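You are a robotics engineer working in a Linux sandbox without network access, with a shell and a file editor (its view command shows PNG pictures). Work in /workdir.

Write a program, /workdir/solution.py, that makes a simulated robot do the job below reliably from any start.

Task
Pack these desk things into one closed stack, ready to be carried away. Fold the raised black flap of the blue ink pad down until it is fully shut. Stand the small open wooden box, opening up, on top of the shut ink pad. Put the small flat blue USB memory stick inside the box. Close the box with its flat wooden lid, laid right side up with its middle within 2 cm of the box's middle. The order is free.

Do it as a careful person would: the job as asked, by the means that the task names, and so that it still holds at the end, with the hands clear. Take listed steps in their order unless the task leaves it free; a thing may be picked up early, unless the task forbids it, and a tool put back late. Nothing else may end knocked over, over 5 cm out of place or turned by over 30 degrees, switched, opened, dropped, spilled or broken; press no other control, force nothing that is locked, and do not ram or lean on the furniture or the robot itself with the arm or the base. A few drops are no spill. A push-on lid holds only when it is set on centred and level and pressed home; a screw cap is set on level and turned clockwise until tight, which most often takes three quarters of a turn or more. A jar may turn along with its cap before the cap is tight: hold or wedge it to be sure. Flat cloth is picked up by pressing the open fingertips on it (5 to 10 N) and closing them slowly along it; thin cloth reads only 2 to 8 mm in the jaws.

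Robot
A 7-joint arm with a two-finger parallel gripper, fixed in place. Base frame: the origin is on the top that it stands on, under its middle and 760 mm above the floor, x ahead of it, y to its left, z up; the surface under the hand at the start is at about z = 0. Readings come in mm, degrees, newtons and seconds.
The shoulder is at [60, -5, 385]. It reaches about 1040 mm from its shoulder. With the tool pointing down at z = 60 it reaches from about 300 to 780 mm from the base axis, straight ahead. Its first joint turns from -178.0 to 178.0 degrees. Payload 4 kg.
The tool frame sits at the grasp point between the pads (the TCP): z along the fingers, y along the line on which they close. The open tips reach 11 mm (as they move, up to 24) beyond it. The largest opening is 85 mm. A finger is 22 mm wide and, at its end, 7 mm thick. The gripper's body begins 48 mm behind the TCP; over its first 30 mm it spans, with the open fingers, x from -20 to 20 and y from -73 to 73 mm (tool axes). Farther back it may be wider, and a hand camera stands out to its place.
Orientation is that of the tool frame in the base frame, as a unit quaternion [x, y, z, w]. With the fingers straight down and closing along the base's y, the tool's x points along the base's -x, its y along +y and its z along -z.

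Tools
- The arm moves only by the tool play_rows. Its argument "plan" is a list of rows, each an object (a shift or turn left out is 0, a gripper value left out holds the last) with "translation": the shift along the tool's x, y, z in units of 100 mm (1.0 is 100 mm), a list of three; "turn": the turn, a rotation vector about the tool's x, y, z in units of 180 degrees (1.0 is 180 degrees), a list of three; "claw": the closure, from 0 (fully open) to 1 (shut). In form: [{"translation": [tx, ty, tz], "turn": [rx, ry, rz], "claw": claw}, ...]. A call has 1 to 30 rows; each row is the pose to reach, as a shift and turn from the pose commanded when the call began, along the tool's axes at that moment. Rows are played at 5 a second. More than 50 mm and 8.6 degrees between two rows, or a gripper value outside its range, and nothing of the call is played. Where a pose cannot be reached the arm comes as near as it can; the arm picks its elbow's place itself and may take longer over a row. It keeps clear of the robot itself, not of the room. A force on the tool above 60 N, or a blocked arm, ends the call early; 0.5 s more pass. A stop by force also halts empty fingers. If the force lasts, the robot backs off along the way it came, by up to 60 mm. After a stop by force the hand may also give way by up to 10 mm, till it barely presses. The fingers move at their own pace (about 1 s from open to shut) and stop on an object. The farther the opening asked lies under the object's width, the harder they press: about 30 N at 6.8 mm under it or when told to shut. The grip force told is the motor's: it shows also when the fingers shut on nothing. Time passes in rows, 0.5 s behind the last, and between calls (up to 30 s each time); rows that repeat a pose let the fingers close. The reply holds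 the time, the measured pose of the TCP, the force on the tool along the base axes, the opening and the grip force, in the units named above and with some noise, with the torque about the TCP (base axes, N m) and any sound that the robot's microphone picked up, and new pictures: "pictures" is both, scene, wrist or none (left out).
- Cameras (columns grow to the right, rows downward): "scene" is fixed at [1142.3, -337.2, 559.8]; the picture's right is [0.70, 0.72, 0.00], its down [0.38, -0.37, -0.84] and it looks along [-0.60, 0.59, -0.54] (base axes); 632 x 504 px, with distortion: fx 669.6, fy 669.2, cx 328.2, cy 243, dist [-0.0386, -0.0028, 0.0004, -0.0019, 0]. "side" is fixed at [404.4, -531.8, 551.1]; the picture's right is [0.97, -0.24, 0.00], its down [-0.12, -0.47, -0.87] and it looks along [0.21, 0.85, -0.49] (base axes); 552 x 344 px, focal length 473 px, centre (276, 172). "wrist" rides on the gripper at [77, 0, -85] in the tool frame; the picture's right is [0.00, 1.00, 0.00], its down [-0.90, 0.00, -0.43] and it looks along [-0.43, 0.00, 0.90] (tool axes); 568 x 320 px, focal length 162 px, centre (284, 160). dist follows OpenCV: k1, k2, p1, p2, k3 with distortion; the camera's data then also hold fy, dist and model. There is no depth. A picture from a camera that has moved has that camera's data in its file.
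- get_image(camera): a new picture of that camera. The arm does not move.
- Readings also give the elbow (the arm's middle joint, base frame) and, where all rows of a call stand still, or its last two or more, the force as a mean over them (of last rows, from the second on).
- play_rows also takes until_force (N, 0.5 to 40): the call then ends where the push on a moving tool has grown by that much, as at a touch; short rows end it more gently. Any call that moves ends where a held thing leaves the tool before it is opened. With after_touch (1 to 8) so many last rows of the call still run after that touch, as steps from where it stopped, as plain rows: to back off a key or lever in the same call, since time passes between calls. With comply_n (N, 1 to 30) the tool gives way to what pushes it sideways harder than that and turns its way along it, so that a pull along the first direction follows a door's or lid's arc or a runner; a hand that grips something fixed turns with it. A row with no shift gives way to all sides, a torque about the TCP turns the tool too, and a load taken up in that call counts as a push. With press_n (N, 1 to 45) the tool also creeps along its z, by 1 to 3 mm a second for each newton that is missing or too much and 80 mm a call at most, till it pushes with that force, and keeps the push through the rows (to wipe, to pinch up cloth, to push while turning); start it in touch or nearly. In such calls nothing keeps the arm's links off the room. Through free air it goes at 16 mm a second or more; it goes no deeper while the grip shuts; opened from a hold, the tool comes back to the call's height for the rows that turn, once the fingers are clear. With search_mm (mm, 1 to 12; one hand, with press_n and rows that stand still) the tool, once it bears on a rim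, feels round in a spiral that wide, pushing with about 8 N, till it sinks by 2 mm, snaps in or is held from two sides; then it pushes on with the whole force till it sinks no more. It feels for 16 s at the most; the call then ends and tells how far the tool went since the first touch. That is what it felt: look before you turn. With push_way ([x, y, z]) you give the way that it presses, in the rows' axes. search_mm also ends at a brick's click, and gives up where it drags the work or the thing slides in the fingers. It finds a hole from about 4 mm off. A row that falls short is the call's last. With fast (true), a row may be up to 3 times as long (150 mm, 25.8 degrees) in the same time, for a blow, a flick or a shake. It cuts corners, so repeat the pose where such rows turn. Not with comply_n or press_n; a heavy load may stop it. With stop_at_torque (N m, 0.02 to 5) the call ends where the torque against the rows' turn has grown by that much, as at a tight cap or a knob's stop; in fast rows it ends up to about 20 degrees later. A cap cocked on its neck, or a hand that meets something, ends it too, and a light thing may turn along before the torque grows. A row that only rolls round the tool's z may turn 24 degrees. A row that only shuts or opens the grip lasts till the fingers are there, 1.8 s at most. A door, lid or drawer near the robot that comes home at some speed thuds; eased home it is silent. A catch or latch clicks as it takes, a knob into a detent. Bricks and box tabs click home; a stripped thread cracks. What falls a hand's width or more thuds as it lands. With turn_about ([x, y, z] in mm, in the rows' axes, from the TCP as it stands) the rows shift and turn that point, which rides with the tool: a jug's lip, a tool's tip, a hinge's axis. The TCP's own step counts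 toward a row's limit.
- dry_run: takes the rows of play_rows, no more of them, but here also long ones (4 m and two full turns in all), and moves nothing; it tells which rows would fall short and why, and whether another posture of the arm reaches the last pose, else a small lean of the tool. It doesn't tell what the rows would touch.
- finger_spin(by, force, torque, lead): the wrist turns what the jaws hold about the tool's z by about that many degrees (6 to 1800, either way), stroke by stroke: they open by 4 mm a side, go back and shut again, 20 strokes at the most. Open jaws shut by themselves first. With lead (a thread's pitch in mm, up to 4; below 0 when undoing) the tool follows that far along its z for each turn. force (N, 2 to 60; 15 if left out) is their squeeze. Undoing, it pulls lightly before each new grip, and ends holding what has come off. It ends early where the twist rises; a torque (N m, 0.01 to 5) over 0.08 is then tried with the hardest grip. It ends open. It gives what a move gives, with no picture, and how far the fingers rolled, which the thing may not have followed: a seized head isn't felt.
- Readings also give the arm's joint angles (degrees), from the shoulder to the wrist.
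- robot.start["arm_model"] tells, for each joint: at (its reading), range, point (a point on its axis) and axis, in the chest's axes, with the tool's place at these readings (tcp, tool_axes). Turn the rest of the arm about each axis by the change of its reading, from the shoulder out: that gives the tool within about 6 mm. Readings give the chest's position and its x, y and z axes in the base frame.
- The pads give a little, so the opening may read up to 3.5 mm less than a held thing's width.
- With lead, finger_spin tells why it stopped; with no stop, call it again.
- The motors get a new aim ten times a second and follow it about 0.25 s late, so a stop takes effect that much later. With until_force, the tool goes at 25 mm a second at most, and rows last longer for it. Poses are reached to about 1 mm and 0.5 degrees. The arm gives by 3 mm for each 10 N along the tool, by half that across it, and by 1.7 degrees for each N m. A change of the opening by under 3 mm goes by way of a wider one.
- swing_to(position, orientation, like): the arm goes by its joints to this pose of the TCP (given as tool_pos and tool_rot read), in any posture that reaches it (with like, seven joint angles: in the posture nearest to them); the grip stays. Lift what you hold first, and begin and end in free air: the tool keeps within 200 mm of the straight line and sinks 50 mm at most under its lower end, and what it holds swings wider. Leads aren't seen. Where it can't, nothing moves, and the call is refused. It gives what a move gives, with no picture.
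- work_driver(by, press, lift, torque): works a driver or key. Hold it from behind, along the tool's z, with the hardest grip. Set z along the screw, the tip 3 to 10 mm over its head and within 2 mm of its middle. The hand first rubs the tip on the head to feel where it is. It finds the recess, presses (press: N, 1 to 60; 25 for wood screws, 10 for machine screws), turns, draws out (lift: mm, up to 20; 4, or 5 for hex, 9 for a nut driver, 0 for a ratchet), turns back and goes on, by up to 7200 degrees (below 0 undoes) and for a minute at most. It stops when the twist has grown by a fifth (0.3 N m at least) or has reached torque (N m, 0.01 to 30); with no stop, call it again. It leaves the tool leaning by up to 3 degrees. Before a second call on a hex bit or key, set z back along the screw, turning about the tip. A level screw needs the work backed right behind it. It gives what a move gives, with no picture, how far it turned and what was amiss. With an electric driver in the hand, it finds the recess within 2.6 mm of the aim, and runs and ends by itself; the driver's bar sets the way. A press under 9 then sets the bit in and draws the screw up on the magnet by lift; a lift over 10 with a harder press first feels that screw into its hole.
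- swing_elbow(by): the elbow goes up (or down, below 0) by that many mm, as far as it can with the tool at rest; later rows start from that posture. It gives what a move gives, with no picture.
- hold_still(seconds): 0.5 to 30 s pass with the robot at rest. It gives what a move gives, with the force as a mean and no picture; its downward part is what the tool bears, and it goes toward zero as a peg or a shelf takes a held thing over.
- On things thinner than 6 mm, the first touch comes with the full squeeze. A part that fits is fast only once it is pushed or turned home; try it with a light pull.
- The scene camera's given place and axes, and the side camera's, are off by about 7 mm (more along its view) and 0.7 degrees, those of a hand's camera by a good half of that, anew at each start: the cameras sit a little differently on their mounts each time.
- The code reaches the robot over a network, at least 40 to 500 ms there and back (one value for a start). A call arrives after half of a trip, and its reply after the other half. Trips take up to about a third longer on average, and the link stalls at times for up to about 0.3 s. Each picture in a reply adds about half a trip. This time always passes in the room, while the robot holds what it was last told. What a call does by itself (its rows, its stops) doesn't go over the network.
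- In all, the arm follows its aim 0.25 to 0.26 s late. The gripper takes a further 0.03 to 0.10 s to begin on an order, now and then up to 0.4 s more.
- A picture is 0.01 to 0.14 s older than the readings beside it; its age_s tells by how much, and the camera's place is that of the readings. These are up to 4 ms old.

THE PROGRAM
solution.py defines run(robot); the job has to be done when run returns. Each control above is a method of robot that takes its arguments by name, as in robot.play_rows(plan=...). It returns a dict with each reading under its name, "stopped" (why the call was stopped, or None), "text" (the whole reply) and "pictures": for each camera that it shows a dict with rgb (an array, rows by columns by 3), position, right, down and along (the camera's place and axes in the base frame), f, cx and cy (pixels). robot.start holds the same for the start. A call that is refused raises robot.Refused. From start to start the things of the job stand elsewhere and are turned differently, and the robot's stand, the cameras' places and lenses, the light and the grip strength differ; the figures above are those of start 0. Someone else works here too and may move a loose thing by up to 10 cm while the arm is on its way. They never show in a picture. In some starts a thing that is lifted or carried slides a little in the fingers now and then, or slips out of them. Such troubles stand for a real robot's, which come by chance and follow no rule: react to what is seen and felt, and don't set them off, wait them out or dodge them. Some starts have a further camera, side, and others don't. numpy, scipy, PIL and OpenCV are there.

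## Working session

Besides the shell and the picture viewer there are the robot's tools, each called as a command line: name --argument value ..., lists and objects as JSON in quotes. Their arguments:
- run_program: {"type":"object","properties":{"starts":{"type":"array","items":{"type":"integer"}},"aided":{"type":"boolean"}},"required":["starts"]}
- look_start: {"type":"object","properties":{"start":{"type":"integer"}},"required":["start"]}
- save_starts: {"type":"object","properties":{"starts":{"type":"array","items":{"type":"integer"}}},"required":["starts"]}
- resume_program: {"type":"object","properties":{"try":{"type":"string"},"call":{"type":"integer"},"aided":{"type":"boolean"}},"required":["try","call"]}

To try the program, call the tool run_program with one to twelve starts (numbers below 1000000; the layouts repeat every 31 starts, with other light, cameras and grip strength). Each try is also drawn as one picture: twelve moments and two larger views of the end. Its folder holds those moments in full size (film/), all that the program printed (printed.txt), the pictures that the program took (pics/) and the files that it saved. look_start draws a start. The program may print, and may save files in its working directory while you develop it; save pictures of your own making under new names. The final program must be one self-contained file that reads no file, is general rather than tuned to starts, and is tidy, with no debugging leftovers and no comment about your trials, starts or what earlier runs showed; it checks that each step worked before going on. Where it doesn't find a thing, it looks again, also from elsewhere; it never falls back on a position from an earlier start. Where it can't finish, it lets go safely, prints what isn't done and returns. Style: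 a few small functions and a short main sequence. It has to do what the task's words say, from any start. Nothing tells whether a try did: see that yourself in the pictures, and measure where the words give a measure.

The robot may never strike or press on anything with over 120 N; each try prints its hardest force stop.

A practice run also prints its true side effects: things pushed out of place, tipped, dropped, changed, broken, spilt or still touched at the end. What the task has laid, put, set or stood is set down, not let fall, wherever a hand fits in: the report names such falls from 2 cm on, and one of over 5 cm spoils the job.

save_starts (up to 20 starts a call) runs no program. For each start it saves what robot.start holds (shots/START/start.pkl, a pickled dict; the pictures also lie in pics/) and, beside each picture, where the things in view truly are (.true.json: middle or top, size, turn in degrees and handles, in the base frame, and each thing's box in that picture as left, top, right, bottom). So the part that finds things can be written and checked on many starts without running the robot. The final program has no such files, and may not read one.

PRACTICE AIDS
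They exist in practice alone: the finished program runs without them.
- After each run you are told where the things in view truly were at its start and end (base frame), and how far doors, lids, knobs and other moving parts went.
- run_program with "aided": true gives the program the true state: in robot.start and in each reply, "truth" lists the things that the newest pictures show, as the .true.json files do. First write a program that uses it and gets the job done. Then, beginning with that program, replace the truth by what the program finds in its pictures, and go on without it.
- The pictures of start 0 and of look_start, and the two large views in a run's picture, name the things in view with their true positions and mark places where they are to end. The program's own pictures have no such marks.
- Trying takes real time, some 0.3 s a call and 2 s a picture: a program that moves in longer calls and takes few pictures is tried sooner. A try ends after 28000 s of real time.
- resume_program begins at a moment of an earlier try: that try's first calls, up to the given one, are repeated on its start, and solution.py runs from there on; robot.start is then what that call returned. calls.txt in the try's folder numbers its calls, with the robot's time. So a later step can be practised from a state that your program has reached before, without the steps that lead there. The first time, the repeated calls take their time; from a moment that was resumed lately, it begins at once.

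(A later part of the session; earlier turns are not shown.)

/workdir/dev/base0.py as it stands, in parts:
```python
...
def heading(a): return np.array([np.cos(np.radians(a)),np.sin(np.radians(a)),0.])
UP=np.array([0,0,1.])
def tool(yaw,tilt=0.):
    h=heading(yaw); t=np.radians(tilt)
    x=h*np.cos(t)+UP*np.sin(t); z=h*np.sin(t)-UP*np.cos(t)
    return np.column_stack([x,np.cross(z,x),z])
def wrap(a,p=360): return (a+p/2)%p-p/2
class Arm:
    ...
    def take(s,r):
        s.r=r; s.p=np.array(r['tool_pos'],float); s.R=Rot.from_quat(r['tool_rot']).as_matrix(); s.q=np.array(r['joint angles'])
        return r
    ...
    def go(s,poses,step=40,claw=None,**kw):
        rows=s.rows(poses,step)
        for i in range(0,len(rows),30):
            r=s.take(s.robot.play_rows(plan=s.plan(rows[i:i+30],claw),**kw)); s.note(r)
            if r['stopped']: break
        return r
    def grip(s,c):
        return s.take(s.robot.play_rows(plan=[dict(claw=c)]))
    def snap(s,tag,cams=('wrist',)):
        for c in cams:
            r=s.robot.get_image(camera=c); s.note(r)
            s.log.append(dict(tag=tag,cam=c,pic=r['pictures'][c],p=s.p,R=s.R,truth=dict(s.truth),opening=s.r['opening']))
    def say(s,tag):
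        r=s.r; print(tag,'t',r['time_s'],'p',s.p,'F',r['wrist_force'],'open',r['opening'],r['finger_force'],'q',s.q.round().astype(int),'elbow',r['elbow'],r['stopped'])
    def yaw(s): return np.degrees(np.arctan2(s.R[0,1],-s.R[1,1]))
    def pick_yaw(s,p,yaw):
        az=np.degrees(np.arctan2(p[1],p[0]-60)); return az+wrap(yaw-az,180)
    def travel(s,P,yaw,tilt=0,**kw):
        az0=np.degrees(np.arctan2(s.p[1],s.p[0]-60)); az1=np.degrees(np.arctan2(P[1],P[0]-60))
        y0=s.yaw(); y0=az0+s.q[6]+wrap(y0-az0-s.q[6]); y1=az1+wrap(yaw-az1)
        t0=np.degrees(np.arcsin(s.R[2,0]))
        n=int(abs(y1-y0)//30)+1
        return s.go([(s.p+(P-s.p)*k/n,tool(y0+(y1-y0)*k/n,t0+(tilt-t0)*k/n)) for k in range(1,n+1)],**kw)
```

View /workdir/v/a.png

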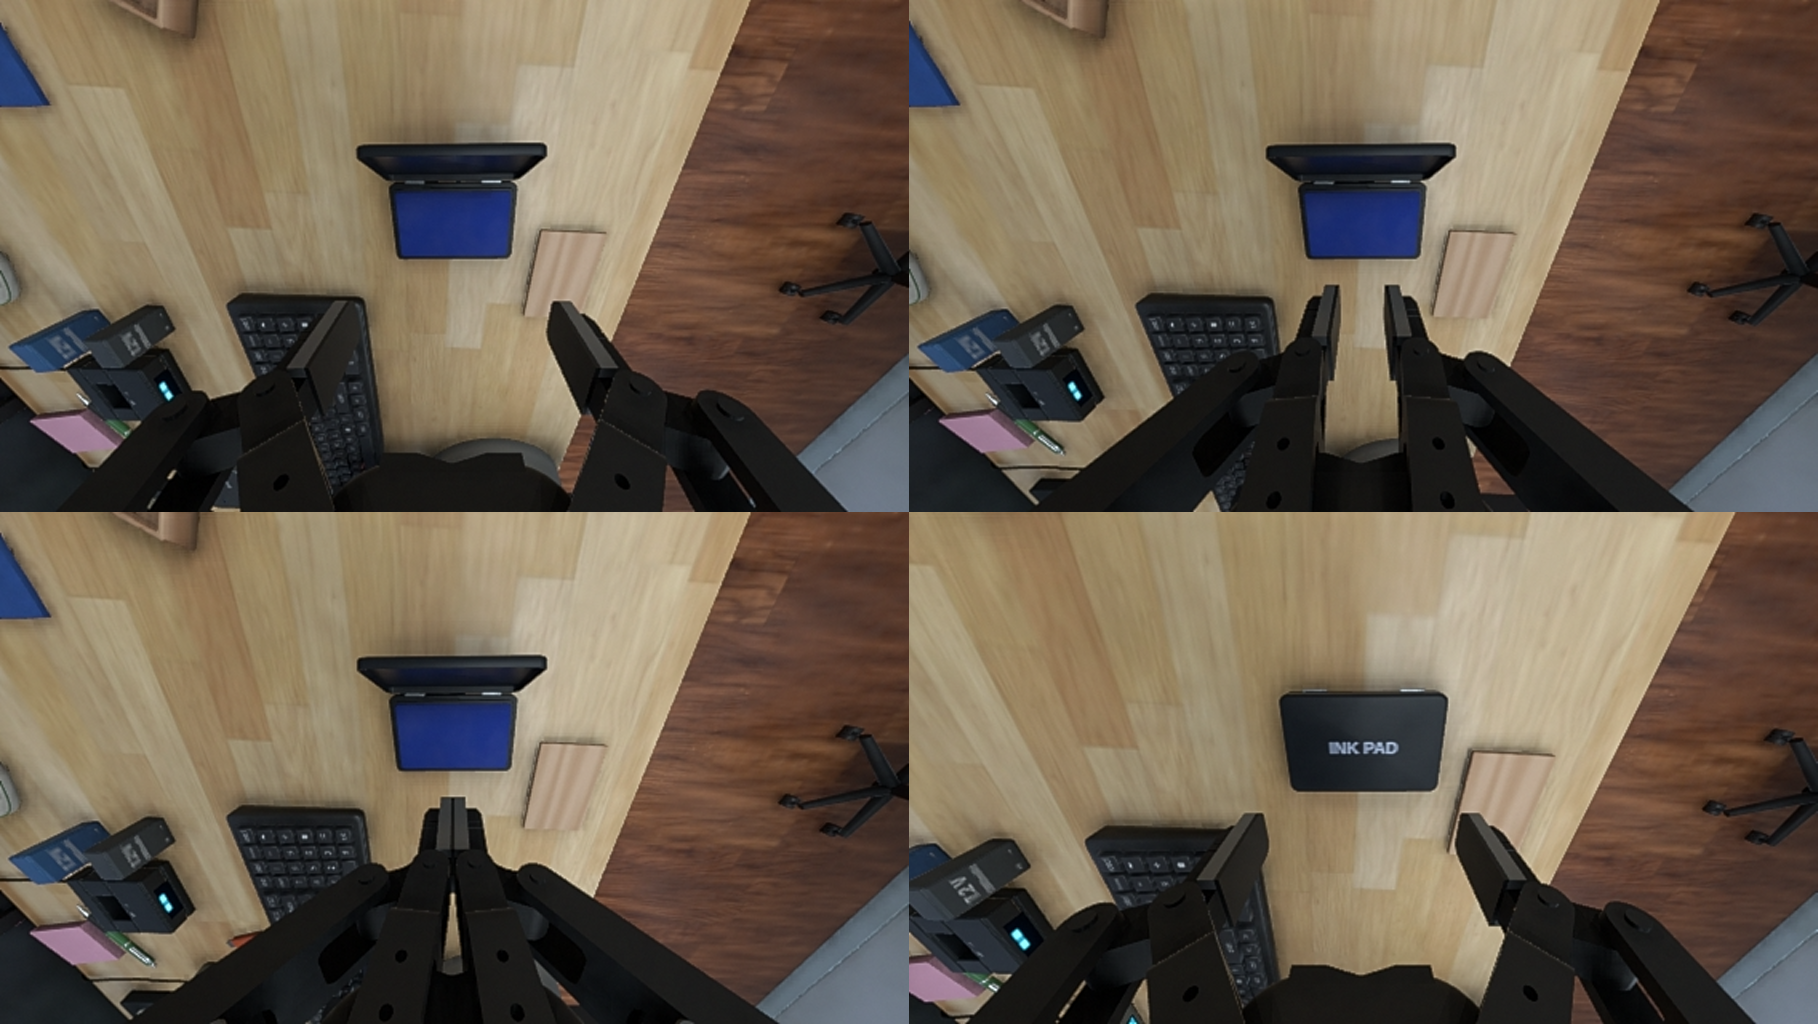

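```bash
cd /workdir; cat > dev/e2.py <<'E'
def ext(w): return 10.5+np.sqrt(57.15**2-(37.6-(85-w)/2)**2)-43.2
def cl(w): return float(np.clip(1-w/85,0,1))
def run(robot):
    a=Arm(robot); T=a.truth
    def st(n): t=T[n]; return (n,t['centre'],t['yaw'],t['tilt'],t['foot_top_z'])
    pad=T['ink pad']; fl=T['ink pad lid']; h=pad['foot_top_z'][0]
    c=np.array(pad['centre']); c[2]=h
    piv=np.array(fl['pivot']); f=heading(pad['yaw']-90)
    a.go([(c+[0,0,200],a.R)])
    y=a.pick_yaw(c,pad['yaw']-90)
    a.travel(c+[0,0,150],y)
    free=np.array([520,-20,0.]); R=tool(y)
    a.go([(free+[0,0,150],R),(free+[0,0,35],R)])
    for w in (85,75,62,40,19,0):
        a.grip(cl(w)); a.go([(free+[0,0,0],R)],step=4,until_force=2); print('tip',w,a.r['opening'],a.p[2],ext(w),a.r['wrist_force']); a.go([(free+[0,0,30],R)])
    a.go([(free+[0,0,130],R)])
    tip=24
    def at(deg,rad=58):
        t=np.radians(deg); n=-np.sin(t)*f+np.cos(t)*UP
        return piv+rad*(np.cos(t)*f+np.sin(t)*UP)+n*8-f*11+UP*tip
    s0=at(110)-f*22
    a.go([(np.r_[s0[:2],h+130],R),(s0,R)])
    r=a.go([(at(d),R) for d in range(110,9,-10)],step=12); print(r.get('heard'))
    r=a.go([(a.p-UP*15,R)],step=1.5,until_force=4); a.say('press'); print(r.get('heard'))
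    a.go([(a.p+UP*60,R)],claw=0)
    def pick(name,w,wopen,ztip,dy=0):
        b=T[name]; p=np.array(b['centre']); p[2]=h; y=a.pick_yaw(p,b['yaw']+dy)
        a.travel(p+UP*80,y,claw=cl(wopen)); a.snap('hover '+name)
        a.go([(p+UP*(ztip+ext(w)),tool(y))],step=15); a.snap('at '+name); a.say('at')
        a.grip(cl(w-8)); a.say('grip'); a.snap('grip '+name); print(st(name))
        a.go([(a.p+UP*45,tool(y))],step=15); a.snap('lift '+name);a.say('lift'); print(st(name))
    def place(name,p,yaw,wopen):
        y=a.pick_yaw(p,yaw); q=np.r_[p[:2],a.p[2]+10]
        a.travel(q,y); a.snap('over '+name,('wrist','scene')); a.say('over'); print(st(name))
        a.go([(q-UP*60,tool(y))],step=4,until_force=3); a.say('down'); a.snap('down '+name,('wrist','scene')); print(st(name))
        a.grip(cl(wopen)); a.say('open'); a.snap('open '+name); print(st(name))
        a.go([(a.p+UP*50,tool(y))],step=15); a.snap('after '+name,('wrist','scene')); print(st(name), st('wooden card box'))
    pick('wooden card box',62,85,8)
    place('wooden card box',c,pad['yaw'],80)
    pick('blue memory stick',19,45,1.5,90)
    b=T['wooden card box']
    place('blue memory stick',np.array(b['centre']),b['yaw'],26)
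    pick('wooden lid',62,85,2)
    place('wooden lid',np.array(b['centre']),b['yaw'],80)
    pickle.dump(a.log,open('log.pkl','wb'))
E
cat dev/base0.py dev/e2.py > solution.py
```

```text
(no output)
```

run_program --starts '[5]' --aided true

```text
start 5: the program ran to its end; ended at 102 s after 83 calls; force stops 0; side effects: none; picture: runs/005_start5/film.png
truly, at the start (base frame, mm): ink pad lid middle [493.0, 85.0, 41.0], turned to 110.1 degrees (shut 0.0, open 180.0); wooden card box middle [618.0, 278.0, 12.0], turned 155.0 degrees; ink pad middle [438.0, 82.0, 7.0], turned -86.0 degrees; blue memory stick middle [620.0, 92.0, 5.0], turned 0.0 degrees; wooden lid middle [387.0, -29.0, 4.0], turned 0.0 degrees
truly, at the end (base frame, mm): ink pad lid middle [480.0, 86.0, 3.0], turned to 180.0 degrees (shut 0.0, open 180.0); wooden card box middle [439.0, 79.0, 25.0], turned -86.0 degrees; ink pad middle [406.0, 93.0, 7.0], turned -96.0 degrees; blue memory stick middle [439.0, 80.0, 21.0], turned 4.0 degrees; wooden lid middle [441.0, 80.0, 37.0], turned 94.0 degrees; battery pack middle [310.0, 400.0, 28.0], turned 0.0 degrees; keyboard middle [130.0, 235.0, 13.0], turned 1.0 degrees; battery pack middle [300.0, 470.0, 28.0], turned 10.0 degrees; microfibre cloth middle [577.0, 469.0, 3.0]; orange memory stick middle [120.0, 358.0, 5.0], turned 20.0 degrees; battery charger middle [220.0, 450.0, 17.0], turned 0.0 degrees
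truly, parts that move: ink pad lid turns from 0 (shut) to 180 (open) degrees: 110.1 at the start, 110.1 to 180 on the way, 180 at the end; desk lamp switch slides from 0 (shut) to 2 (open) mm: -0 at the start, -0 to -0 on the way, -0 at the end
-9.9, 572.4] None
('blue memory stick', [621.0, 92.0, 5.0], 0.0, 90, [0.0, 10.0])
lift t 71.9 p [621.5  92.7  72.8] F [-0.2, 0.2, 0.1] open 18.9 15.6 q [ -2  60 -21  79  25  45  63] elbow [419.8, -13.5, 600.5] None
('blue memory stick', [622.0, 92.0, 50.0], 0.0, 90, [45.0, 55.0])
over t 74.1 p [437.   80.1  82.4] F [-0.3, 0.6, 0.6] open 18.9 15.4 q [  1  45 -15 118  31  21  53] elbow [356.4, 0.4, 684.9] None
('blue memory stick', [437.0, 80.0, 59.0], 4.0, 90, [54.0, 64.0])
down t 77.8 p [439.   80.1  44.7] F [-0.9, -0.5, 1.4] open 18.9 15.9 q [  4  50 -11 118  33  15  51] elbow [381.0, 20.3, 655.5] stopped in row 12: the force on the tool changed by as much as was asked; the commanded pose now lies on the row's line, as far along as the tool got
('blue memory stick', [439.0, 80.0, 22.0], 4.0, 90, [17.0, 27.0])
open t 79.6 p [439.1  80.2  44.7] F [-0.4, -0.8, -0.4] open 26.3 0.0 q [  4  50 -11 118  33  15  51] elbow [382.5, 16.9, 655.9] None
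('blue memory stick', [439.0, 80.0, 21.0], 4.0, 91, [16.0, 27.0])
('blue memory stick', [438.0, 80.0, 21.0], 4.0, 91, [16.0, 27.0]) ('wooden card box', [438.0, 79.0, 25.0], -86.0, 5, [9.0, 40.0])
at t 87.1 p [386.3 -29.   20.1] F [-0.5, -0.9, 0.7] open 84.9 0.1 q [ -6  52   0 129  -3   0   9] elbow [388.2, -39.2, 642.5] None
grip t 89.3 p [386.5 -28.8  20.6] F [-1.2, 0.0, 0.5] open 61.9 21.6 q [ -5  52   0 128  -4   0   9] elbow [388.2, -34.9, 642.8] None
('wooden lid', [387.0, -29.0, 4.0], 0.0, 0, [0.0, 8.0])
lift t 91.0 p [386.6 -28.4  66. ] F [0.8, -0.2, 0.1] open 61.9 21.3 q [ -5  44   1 130  -4   6   9] elbow [350.5, -30.6, 686.5] None
('wooden lid', [387.0, -28.0, 49.0], 0.0, 1, [45.0, 54.0])
over t 94.4 p [438.3  80.1  75. ] F [0.4, -0.6, 0.2] open 61.9 21.5 q [  1  46 -15 118  32  20  51] elbow [361.2, 2.3, 677.6] None
('wooden lid', [438.0, 80.0, 58.0], 94.0, 1, [54.0, 63.0])
down t 97.1 p [438.2  80.   55.2] F [-0.3, 0.3, 1.9] open 61.9 21.3 q [  3  49 -13 118  34  17  50] elbow [371.2, 9.6, 663.9] stopped in row 7: the force on the tool changed by as much as was asked; the commanded pose now lies on the row's line, as far along as the tool got
('wooden lid', [438.0, 80.0, 39.0], 94.0, 0, [34.0, 43.0])
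open t 99.1 p [438.4  80.1  55.2] F [0.3, -0.5, -0.5] open 80.1 0.0 q [  3  49 -13 118  34  17  50] elbow [371.2, 9.6, 663.9] None
('wooden lid', [441.0, 80.0, 37.0], 94.0, 7, [29.0, 46.0])
('wooden lid', [441.0, 80.0, 37.0], 94.0, 7, [29.0, 46.0]) ('wooden card box', [439.0, 79.0, 25.0], -86.0, 7, [8.0, 41.0])
```

```bash
cd /workdir; cat runs/005_start5/printed.txt | cut -c1-220
```

```text
tip 85 85.3 11.1 10.339081077550894 [-0.5, 0.3, 0.8]
tip 75 75.1 14.6 14.239988282912897 [-1.7, -0.1, -0.2]
tip 62 62.6 18.3 18.14203477438722 [0.6, -0.8, 0.9]
tip 40 40.4 22.4 22.4190756453698 [0.4, 0.1, 0.9]
tip 19 19.2 24.3 24.26457232350647 [0.3, 0.0, -0.3]
tip 0 0.0 23.8 24.239551280283195 [-1.6, -0.2, 0.6]
None
press t 42.2 p [431.9  79.9  36.7] F [1.0, 0.6, -0.2] open 0.0 12.3 q [ 13  50   1 120  -4  10  -4] elbow [373.5, 65.9, 658.3] stopped in row 10: the force on the tool changed by as much as was asked; the commanded pose 
None
at t 48.0 p [618.9 275.6  25.5] F [-0.2, 0.8, -0.5] open 85.2 0.1 q [ 32  68  13  65 -16  49 -42] elbow [392.6, 204.3, 543.7] None
grip t 50.2 p [618.6 276.   26.4] F [-0.2, 0.3, 0.0] open 61.8 21.5 q [ 32  68  13  65 -16  49 -42] elbow [391.7, 198.0, 545.0] None
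('wooden card box', [617.0, 277.0, 12.0], 155.0, 0, [0.0, 24.0])
lift t 52.0 p [619.2 276.8  72.6] F [-0.3, 0.5, -0.3] open 61.8 21.8 q [ 32  64  14  65 -15  53 -42] elbow [379.4, 197.1, 568.6] None
('wooden card box', [618.0, 278.0, 58.0], 155.0, 0, [46.0, 70.0])
over t 56.5 p [437.   82.5  82. ] F [-0.5, -0.2, -1.6] open 61.8 21.5 q [  2  45 -14 118  30  20  53] elbow [355.4, 4.2, 685.0] None
('wooden card box', [438.0, 81.0, 68.0], -86.0, 0, [56.0, 80.0])
down t 60.3 p [438.6  81.2  39.5] F [0.1, 0.3, 0.1] open 61.8 21.5 q [  5  50 -10 118  32  14  51] elbow [383.8, 20.7, 652.7] stopped in row 12: the force on the tool changed by as much as was asked; the commanded pose n
('wooden card box', [439.0, 80.0, 25.0], -86.0, 0, [13.0, 37.0])
open t 62.3 p [438.6  81.1  39.4] F [0.6, -0.3, 0.3] open 80.3 0.0 q [  5  50 -10 118  32  14  51] elbow [383.8, 20.7, 652.7] None
('wooden card box', [439.0, 80.0, 25.0], -86.0, 0, [13.0, 37.0])
('wooden card box', [439.0, 80.0, 25.0], -86.0, 0, [13.0, 37.0]) ('wooden card box', [439.0, 80.0, 25.0], -86.0, 0, [13.0, 37.0])
at t 68.5 p [621.4  92.2  27.4] F [0.2, 0.6, 0.2] open 45.3 0.1 q [ -1  64 -19  79  26  41  62] elbow [434.3, -10.5, 571.5] None
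grip t 70.1 p [621.4  92.   27.9] F [-0.2, -0.6, 0.7] open 18.9 15.8 q [ -1  64 -19  79  26  41  62] elbow [437.6, -9.9, 572.4] None
('blue memory stick', [621.0, 92.0, 5.0], 0.0, 90, [0.0, 10.0])
lift t 71.9 p [621.5  92.7  72.8] F [-0.2, 0.2, 0.1] open 18.9 15.6 q [ -2  60 -21  79  25  45  63] elbow [419.8, -13.5, 600.5] None
('blue memory stick', [622.0, 92.0, 50.0], 0.0, 90, [45.0, 55.0])
over t 74.1 p [437.   80.1  82.4] F [-0.3, 0.6, 0.6] open 18.9 15.4 q [  1  45 -15 118  31  21  53] elbow [356.4, 0.4, 684.9] None
('blue memory stick', [437.0, 80.0, 59.0], 4.0, 90, [54.0, 64.0])
down t 77.8 p [439.   80.1  44.7] F [-0.9, -0.5, 1.4] open 18.9 15.9 q [  4  50 -11 118  33  15  51] elbow [381.0, 20.3, 655.5] stopped in row 12: the force on the tool changed by as much as was asked; the commanded pose
('blue memory stick', [439.0, 80.0, 22.0], 4.0, 90, [17.0, 27.0])
open t 79.6 p [439.1  80.2  44.7] F [-0.4, -0.8, -0.4] open 26.3 0.0 q [  4  50 -11 118  33  15  51] elbow [382.5, 16.9, 655.9] None
('blue memory stick', [439.0, 80.0, 21.0], 4.0, 91, [16.0, 27.0])
('blue memory stick', [438.0, 80.0, 21.0], 4.0, 91, [16.0, 27.0]) ('wooden card box', [438.0, 79.0, 25.0], -86.0, 5, [9.0, 40.0])
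at t 87.1 p [386.3 -29.   20.1] F [-0.5, -0.9, 0.7] open 84.9 0.1 q [ -6  52   0 129  -3   0   9] elbow [388.2, -39.2, 642.5] None
grip t 89.3 p [386.5 -28.8  20.6] F [-1.2, 0.0, 0.5] open 61.9 21.6 q [ -5  52   0 128  -4   0   9] elbow [388.2, -34.9, 642.8] None
('wooden lid', [387.0, -29.0, 4.0], 0.0, 0, [0.0, 8.0])
lift t 91.0 p [386.6 -28.4  66. ] F [0.8, -0.2, 0.1] open 61.9 21.3 q [ -5  44   1 130  -4   6   9] elbow [350.5, -30.6, 686.5] None
('wooden lid', [387.0, -28.0, 49.0], 0.0, 1, [45.0, 54.0])
over t 94.4 p [438.3  80.1  75. ] F [0.4, -0.6, 0.2] open 61.9 21.5 q [  1  46 -15 118  32  20  51] elbow [361.2, 2.3, 677.6] None
('wooden lid', [438.0, 80.0, 58.0], 94.0, 1, [54.0, 63.0])
down t 97.1 p [438.2  80.   55.2] F [-0.3, 0.3, 1.9] open 61.9 21.3 q [  3  49 -13 118  34  17  50] elbow [371.2, 9.6, 663.9] stopped in row 7: the force on the tool changed by as much as was asked; the commanded pose no
('wooden lid', [438.0, 80.0, 39.0], 94.0, 0, [34.0, 43.0])
open t 99.1 p [438.4  80.1  55.2] F [0.3, -0.5, -0.5] open 80.1 0.0 q [  3  49 -13 118  34  17  50] elbow [371.2, 9.6, 663.9] None
('wooden lid', [441.0, 80.0, 37.0], 94.0, 7, [29.0, 46.0])
('wooden lid', [441.0, 80.0, 37.0], 94.0, 7, [29.0, 46.0]) ('wooden card box', [439.0, 79.0, 25.0], -86.0, 7, [8.0, 41.0])
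```

View /workdir/runs/005_start5/film.png

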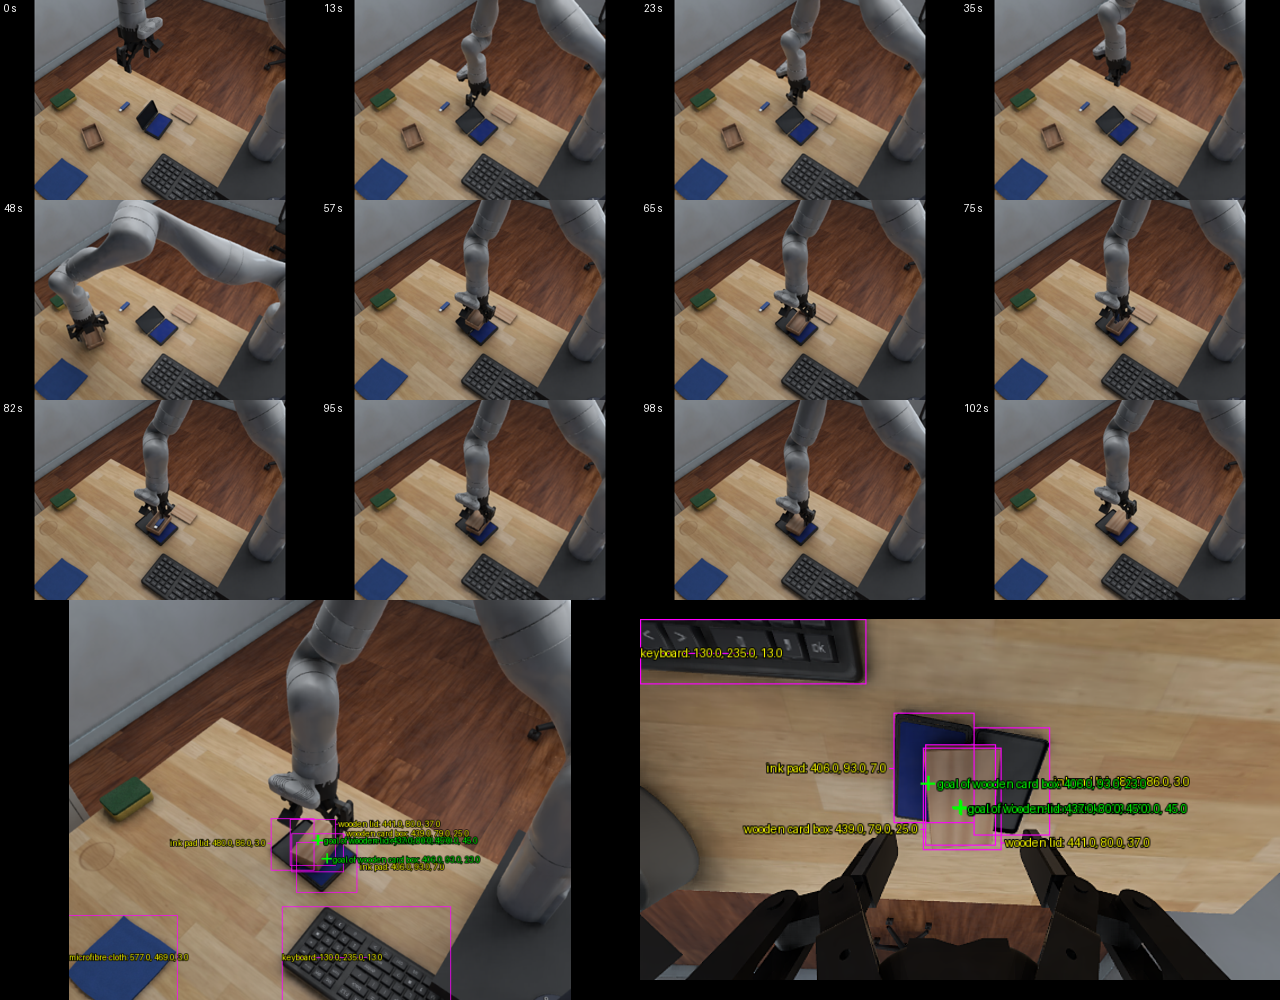

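```bash
cd /workdir; python3 - <<'E'
s=open('dev/e2.py').read()
i=s.index("    free=np.array"); j=s.index("    tip=24")
s=s[:i]+"    R=tool(y); a.grip(1)\n"+s[j:]
s=s.replace("a.say('at')","").replace("a.say('grip');","").replace("a.say('lift');","").replace("a.say('over');","").replace("a.say('open');","")
s=s.replace("    pickle.dump","""    def exact(P,R):
        for k in range(4):
            a.go([(P,R)])
            if np.linalg.norm(a.p-P)<0.35: break
    y=a.yaw(); R=tool(y)
    for dx,dy,dyaw in [(1,0,0),(2,0,0),(3,0,0),(0,1,0),(0,2,0),(0,3,0),(0,0,3)]:
        b=T['wooden card box']; p=np.array(b['centre']); p[2]=h; y=a.pick_yaw(p,b['yaw']); R=tool(y)
        exact(p+UP*(ext(62)+37),R); a.grip(cl(54)); a.go([(a.p+UP*3,R)]); a.grip(cl(70)); 
        exact(p+UP*(ext(62)+40.7),R); a.grip(cl(54)); a.snap('regrip',('scene',)); l0=np.array(T['wooden lid']['centre']); p0=a.p.copy(); print('TEST',dx,dy,dyaw,st('wooden lid'),st('wooden card box'))
        a.go([(a.p+UP*10,R)]); R2=tool(y+dyaw); P=a.p*[0,0,1]+(p0+R[:,0]*dx+R[:,1]*dy+(np.array(T['wooden card box']['centre'])-l0))*[1,1,0]; exact(P,R2)
        a.go([(P-UP*20,R2)],step=2,until_force=2); print('  stop',R.T@(a.p-p0)); a.grip(cl(80)); a.snap('test',('scene',)); print('  ',st('wooden lid'),st('wooden card box'))
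    pickle.dump""")
open('dev/e3.py','w').write(s)
E
cat dev/base0.py dev/e3.py > solution.py
```

```text
(no output)
```

run_program --starts '[5]' --aided true

```text
start 5: the program ran to its end; ended at 222 s after 201 calls; force stops 0; side effects: none; picture: runs/006_start5/film.png
truly, at the start (base frame, mm): ink pad lid middle [493.0, 85.0, 41.0], turned to 110.1 degrees (shut 0.0, open 180.0); wooden card box middle [618.0, 278.0, 12.0], turned 155.0 degrees; ink pad middle [438.0, 82.0, 7.0], turned -86.0 degrees; blue memory stick middle [620.0, 92.0, 5.0], turned 0.0 degrees; wooden lid middle [387.0, -29.0, 4.0], turned 0.0 degrees
truly, at the end (base frame, mm): ink pad lid middle [438.0, 82.0, 14.0], turned to -0.0 degrees (shut 0.0, open 180.0); wooden card box middle [439.0, 82.0, 28.0], turned -86.0 degrees; ink pad middle [438.0, 82.0, 7.0], turned -86.0 degrees; blue memory stick middle [439.0, 83.0, 25.0], turned 4.0 degrees; wooden lid middle [439.0, 83.0, 44.0], turned 97.0 degrees; battery pack middle [310.0, 400.0, 28.0], turned 0.0 degrees; keyboard middle [130.0, 235.0, 13.0], turned 1.0 degrees; battery pack middle [300.0, 470.0, 28.0], turned 10.0 degrees; microfibre cloth middle [577.0, 469.0, 3.0]; orange memory stick middle [120.0, 358.0, 5.0], turned 20.0 degrees; battery charger middle [220.0, 450.0, 17.0], turned 0.0 degrees; sponge middle [860.0, 225.0, 16.0]
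truly, parts that move: ink pad lid turns from 0 (shut) to 180 (open) degrees: 110.1 at the start, -0 to 110.1 on the way, -0 at the end; desk lamp switch slides from 0 (shut) to 2 (open) mm: -0 at the start, -0 to -0 on the way, -0 at the end
 [437.2  80.5  58. ] F [0.6, 0.3, 0.8] open 62.0 21.5 q [  3  48 -12 119  34  16  50] elbow [371.7, 11.4, 667.2] stopped in row 6: the force on the tool changed by as much as was asked; the commanded pose now lies on the row's line, as far along as the tool got
('wooden lid', [437.0, 79.0, 42.0], 94.0, 0, [38.0, 47.0])
('wooden lid', [437.0, 79.0, 41.0], 94.0, 0, [37.0, 45.0])
('wooden lid', [437.0, 79.0, 41.0], 94.0, 0, [37.0, 45.0]) ('wooden card box', [437.0, 81.0, 28.0], -86.0, 0, [16.0, 40.0])
TEST 1 0 0 ('wooden lid', [437.0, 79.0, 41.0], 94.0, 0, [37.0, 46.0]) ('wooden card box', [438.0, 80.0, 28.0], -86.0, 0, [16.0, 40.0])
  stop [1.5 0.3 0.3]
   ('wooden lid', [437.0, 80.0, 41.0], 94.0, 0, [37.0, 45.0]) ('wooden card box', [438.0, 80.0, 28.0], -86.0, 0, [16.0, 40.0])
TEST 2 0 0 ('wooden lid', [438.0, 81.0, 41.0], 94.0, 0, [37.0, 45.0]) ('wooden card box', [438.0, 81.0, 28.0], -86.0, 0, [16.0, 40.0])
  stop [ 1.4 -0.6 -2.5]
   ('wooden lid', [438.0, 83.0, 41.0], 94.0, 0, [37.0, 45.0]) ('wooden card box', [438.0, 82.0, 28.0], -86.0, 0, [16.0, 40.0])
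TEST 3 0 0 ('wooden lid', [438.0, 84.0, 41.0], 94.0, 0, [37.0, 45.0]) ('wooden card box', [438.0, 82.0, 28.0], -86.0, 0, [16.0, 40.0])
  stop [ 1.5  0.  -2.4]
   ('wooden lid', [438.0, 85.0, 43.0], 94.0, 2, [37.0, 48.0]) ('wooden card box', [438.0, 83.0, 28.0], -86.0, 0, [16.0, 40.0])
TEST 0 1 0 ('wooden lid', [437.0, 85.0, 43.0], 94.0, 2, [37.0, 48.0]) ('wooden card box', [437.0, 83.0, 28.0], -86.0, 0, [16.0, 40.0])
  stop [-2.  2.  0.]
   ('wooden lid', [439.0, 83.0, 41.0], 94.0, 0, [37.0, 45.0]) ('wooden card box', [438.0, 83.0, 28.0], -86.0, 0, [16.0, 40.0])
TEST 0 2 0 ('wooden lid', [437.0, 83.0, 41.0], 94.0, 0, [37.0, 45.0]) ('wooden card box', [438.0, 83.0, 28.0], -86.0, 0, [16.0, 40.0])
  stop [ 0.4  3.7 -3. ]
   ('wooden lid', [441.0, 84.0, 43.0], 93.0, 3, [37.0, 48.0]) ('wooden card box', [439.0, 83.0, 28.0], -86.0, 0, [16.0, 40.0])
TEST 0 3 0 ('wooden lid', [439.0, 83.0, 41.0], 94.0, 0, [37.0, 45.0]) ('wooden card box', [439.0, 82.0, 28.0], -86.0, 0, [16.0, 40.0])
  stop [-1.   3.6 -3.1]
   ('wooden lid', [443.0, 81.0, 43.0], 94.0, 3, [37.0, 48.0]) ('wooden card box', [439.0, 82.0, 28.0], -86.0, 0, [16.0, 40.0])
TEST 0 0 3 ('wooden lid', [439.0, 81.0, 41.0], 94.0, 0, [37.0, 45.0]) ('wooden card box', [439.0, 82.0, 28.0], -86.0, 0, [16.0, 40.0])
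  stop [ 1.9  0.4 -3.2]
   ('wooden lid', [439.0, 83.0, 44.0], 97.0, 0, [40.0, 48.0]) ('wooden card box', [439.0, 82.0, 28.0], -86.0, 0, [16.0, 40.0])
```

```bash
cd /workdir; cat > dev/e4.py <<'E'
SH=np.array([60,0,385.])
def ext(w): return np.sqrt(57.15**2-(w/2-4.9)**2)-32.6
def cl(w): return float(np.clip(1-w/85,0,1))
def tool3(y,p=0,r=0): return tool(y,p)@Rot.from_rotvec([np.radians(r),0,0]).as_matrix()
def reach(P,R): return np.linalg.norm(P-309.5*R[:,2]-SH)
def rel(P,R):
    W=P-309.5*R[:,2]-SH
    return wrap(np.degrees(np.arctan2(R[0,1],-R[1,1])-np.arctan2(W[1],W[0])))
def move(a,P,R,**kw):
    def dec(P,R):
        y=np.degrees(np.arctan2(R[0,1],-R[1,1])); return y,Rot.from_matrix(tool(y).T@R).as_rotvec()
    y0,t0=dec(a.p,a.R); y1,t1=dec(P,R)
    r0=rel(a.p,a.R); r0=a.q[6]+wrap(r0-a.q[6]); r1=rel(P,R)
    dy=(r1-r0)+wrap((y1-r1)-(y0-r0))
    n=int(abs(dy)//20)+1
    return a.go([(a.p+(P-a.p)*k/n,tool(y0+dy*k/n)@Rot.from_rotvec(t0+(t1-t0)*k/n).as_matrix()) for k in range(1,n+1)],**kw)
def run(robot):
    a=Arm(robot); T=a.truth
    for c,p in robot.start['pictures'].items(): a.log.append(dict(tag='start',cam=c,pic=p,p=a.p,R=a.R,truth=dict(T),opening=85))
    def st(n): t=T[n]; return (n,t['centre'],t['yaw'],t['tilt'],t['foot_top_z'])
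    def chk(r,tag):
        if r['stopped'] or 'reach' in r['text'] or 'heard' in r: print('!!',tag,r['stopped'],[l for l in r['text'].split('\n')[11:] if 'chest' not in l])
    try: job(a,robot,T,st,chk)
    finally: pickle.dump(a.log,open('log.pkl','wb'))
def job(a,robot,T,st,chk):
    N=['ink pad','wooden card box','blue memory stick','wooden lid']
    h=T['ink pad']['foot_top_z'][0]
    mid=np.mean([T[n]['centre'] for n in N],0); mid[2]=0
    d=mid-SH; d[2]=0; az=np.degrees(np.arctan2(d[1],d[0])); u=heading(az); rad=min(np.linalg.norm(d),560); mid=SH*[1,1,0]+u*rad
    chk(a.go([(np.r_[a.p[:2],460],a.R)]),'rise')
    sg=np.sign(a.q[6])
    chk(move(a,mid+UP*460-u*max(0,rad-520),tool(az+sg*100)),'over'); a.take(robot.swing_elbow(by=300)); a.say('high'); a.snap('survey')
    for off,z,ry,pi in [(0,220,100,0),(-70,170,30,15),(50,170,-30,0),(0,170,-100,15)]:
        chk(move(a,mid+u*off+UP*z,tool(az+sg*ry,pi)),'survey'); a.snap('survey')
    a.take(robot.swing_elbow(by=300)); a.say('surveyed')
    def best(tip,yaw,w,rollmax,after=None):
        out=[]
        for fl in (0,180):
            for pi in range(-15,56,5):
                for ro in range(-rollmax,rollmax+1,2):
                    R=tool3(yaw+fl,pi,ro); P=tip+UP*(11*abs(R[2,0])+w/2*abs(R[2,1]))-ext(w)*R[:,2]
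                    c=(pi/25)**2*(1 if pi>0 else 4)+(ro/(rollmax+.1))**2+(rel(P,R)/130)**4+sum(max(0,reach(P+UP*z,R)-716)+max(0,260-reach(P+UP*z,R)) for z in (0,60))
                    if after: c+=after(pi)[0]
                    out.append((c,P,R,pi,ro))
        return min(out,key=lambda o:o[0])
    # flap
    for att in range(3):
        pad=T['ink pad']; c=np.array(pad['centre']); c[2]=h; f=heading(pad['yaw']-90); piv=c-f*37+UP*8
        _,P,R,pi,ro=best(c-f*90+UP*50,pad['yaw']-90,0,10)
        chk(move(a,c+UP*125,R,claw=1),'pad'); a.snap('pad')
        if np.linalg.norm(np.array(T['ink pad']['centre'])[:2]-c[:2])<3: break
        print('PAD MOVED',st('ink pad'))
    def at(deg,rad=58):
        t=np.radians(deg); n=-np.sin(t)*f+np.cos(t)*UP
        return piv+rad*(np.cos(t)*f+np.sin(t)*UP)+n*8-f*11-R[:,2]*24
    s0=at(110)-f*22
    chk(a.go([(np.r_[s0[:2],h+125],R)]),'behind'); a.snap('behind')
    a.go([(s0,R)]); chk(a.go([(at(d),R) for d in range(110,9,-10)],step=12),'arc')
    r=a.go([(a.p-UP*18,R)],step=1.5,until_force=4); print('press',a.p[2]-h,pi,ro,r.get('heard'))
    a.go([(a.p+UP*70,R)],claw=0); a.snap('shut',('wrist','scene')); print(T['ink pad lid']['now'],st('ink pad'))
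    def transfer(name,dest,w,wopen,ztip,dyaw,rollmax,zdest,zcarry,wrel):
        def placing(pi):
            t=T[dest]; out=[]
            for fl in (0,180):
                R=tool3(t['yaw']+fl,pi); P=np.r_[t['centre'][:2],h+zdest+ztip+11*abs(R[2,0])]-ext(w)*R[:,2]
                out.append(((rel(P,R)/130)**4+max(0,reach(P,R)-716)+max(0,260-reach(P,R)),P,R))
            return min(out,key=lambda o:o[0])
        for att in range(4):
            b=T[name]; p=np.r_[b['centre'][:2],h+ztip]
            cst,P,R,pi,ro=best(p,b['yaw']+dyaw,w,rollmax,placing); print(name,'cost %.1f'%cst,pi,ro,'rel %d reach %d'%(rel(P,R),reach(P,R)))
            chk(move(a,P+UP*60,R,claw=cl(wopen)),'hover'); a.snap('hover '+name,('scene','wrist'))
            if np.linalg.norm(np.array(T[name]['centre'])[:2]-p[:2])>3: print('MOVED at hover',b['centre'],b['yaw'],st(name)); continue
            chk(a.go([(P+UP*20,R)]),'near'); a.go([(P+UP*20,R)]); chk(a.go([(P,R)],step=10,until_force=5),'at'); a.snap('at '+name); print('  err',a.p-P)
            if np.linalg.norm(np.array(T[name]['centre'])[:2]-p[:2])>3: print('MOVED at grasp',b['centre'],b['yaw'],st(name)); a.go([(P+UP*60,R)]); continue
            a.grip(cl(w-10)); print('  grip',a.r['opening'],a.r['finger_force'])
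            r=a.go([(a.p+UP*zcarry,R)],step=20); chk(r,'lift'); a.snap('lift '+name); print('  ',st(name))
            _,Q,S=placing(pi); Q2=Q+UP*(zcarry-zdest); y=np.degrees(np.arctan2(S[0,1],-S[1,1])); side=np.sign((a.p-Q)@S[:,1])
            if not r['stopped']:
                r=move(a,Q2-heading(y)*45+side*85*S[:,1],S); chk(r,'beside'); a.snap('beside '+name); print('  ',st(name),st(dest))
            if not r['stopped']:
                _,Q,S=placing(pi); Q2=Q+UP*(zcarry-zdest)
                r=move(a,Q2,S); chk(r,'over'); a.snap('over '+name); print('  ',st(name),st(dest))
            if r['stopped']: a.grip(cl(wopen)); a.go([(a.p+UP*50,a.R)]); a.snap('dropped '+name,('scene','wrist')); print('DROPPED',st(name)); continue
            a.go([(Q2,S)]); a.go([(Q-UP*8,S)],step=4,until_force=3); print('  down',a.p-Q)
            a.grip(cl(wrel)); a.go([(Q+UP*55,S)],step=20); a.snap('after '+name,('wrist','scene')); print('  ',st(name),st(dest)); return
    transfer('wooden card box','ink pad',62,80,8,0,8,16,30,78)
    transfer('blue memory stick','wooden card box',19,30,1.5,90,12,20,47,26)
    transfer('wooden lid','wooden card box',62,76,2,0,2,37,47,76)
E
cat dev/base0.py dev/e4.py > solution.py
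```

```text
(no output)
```

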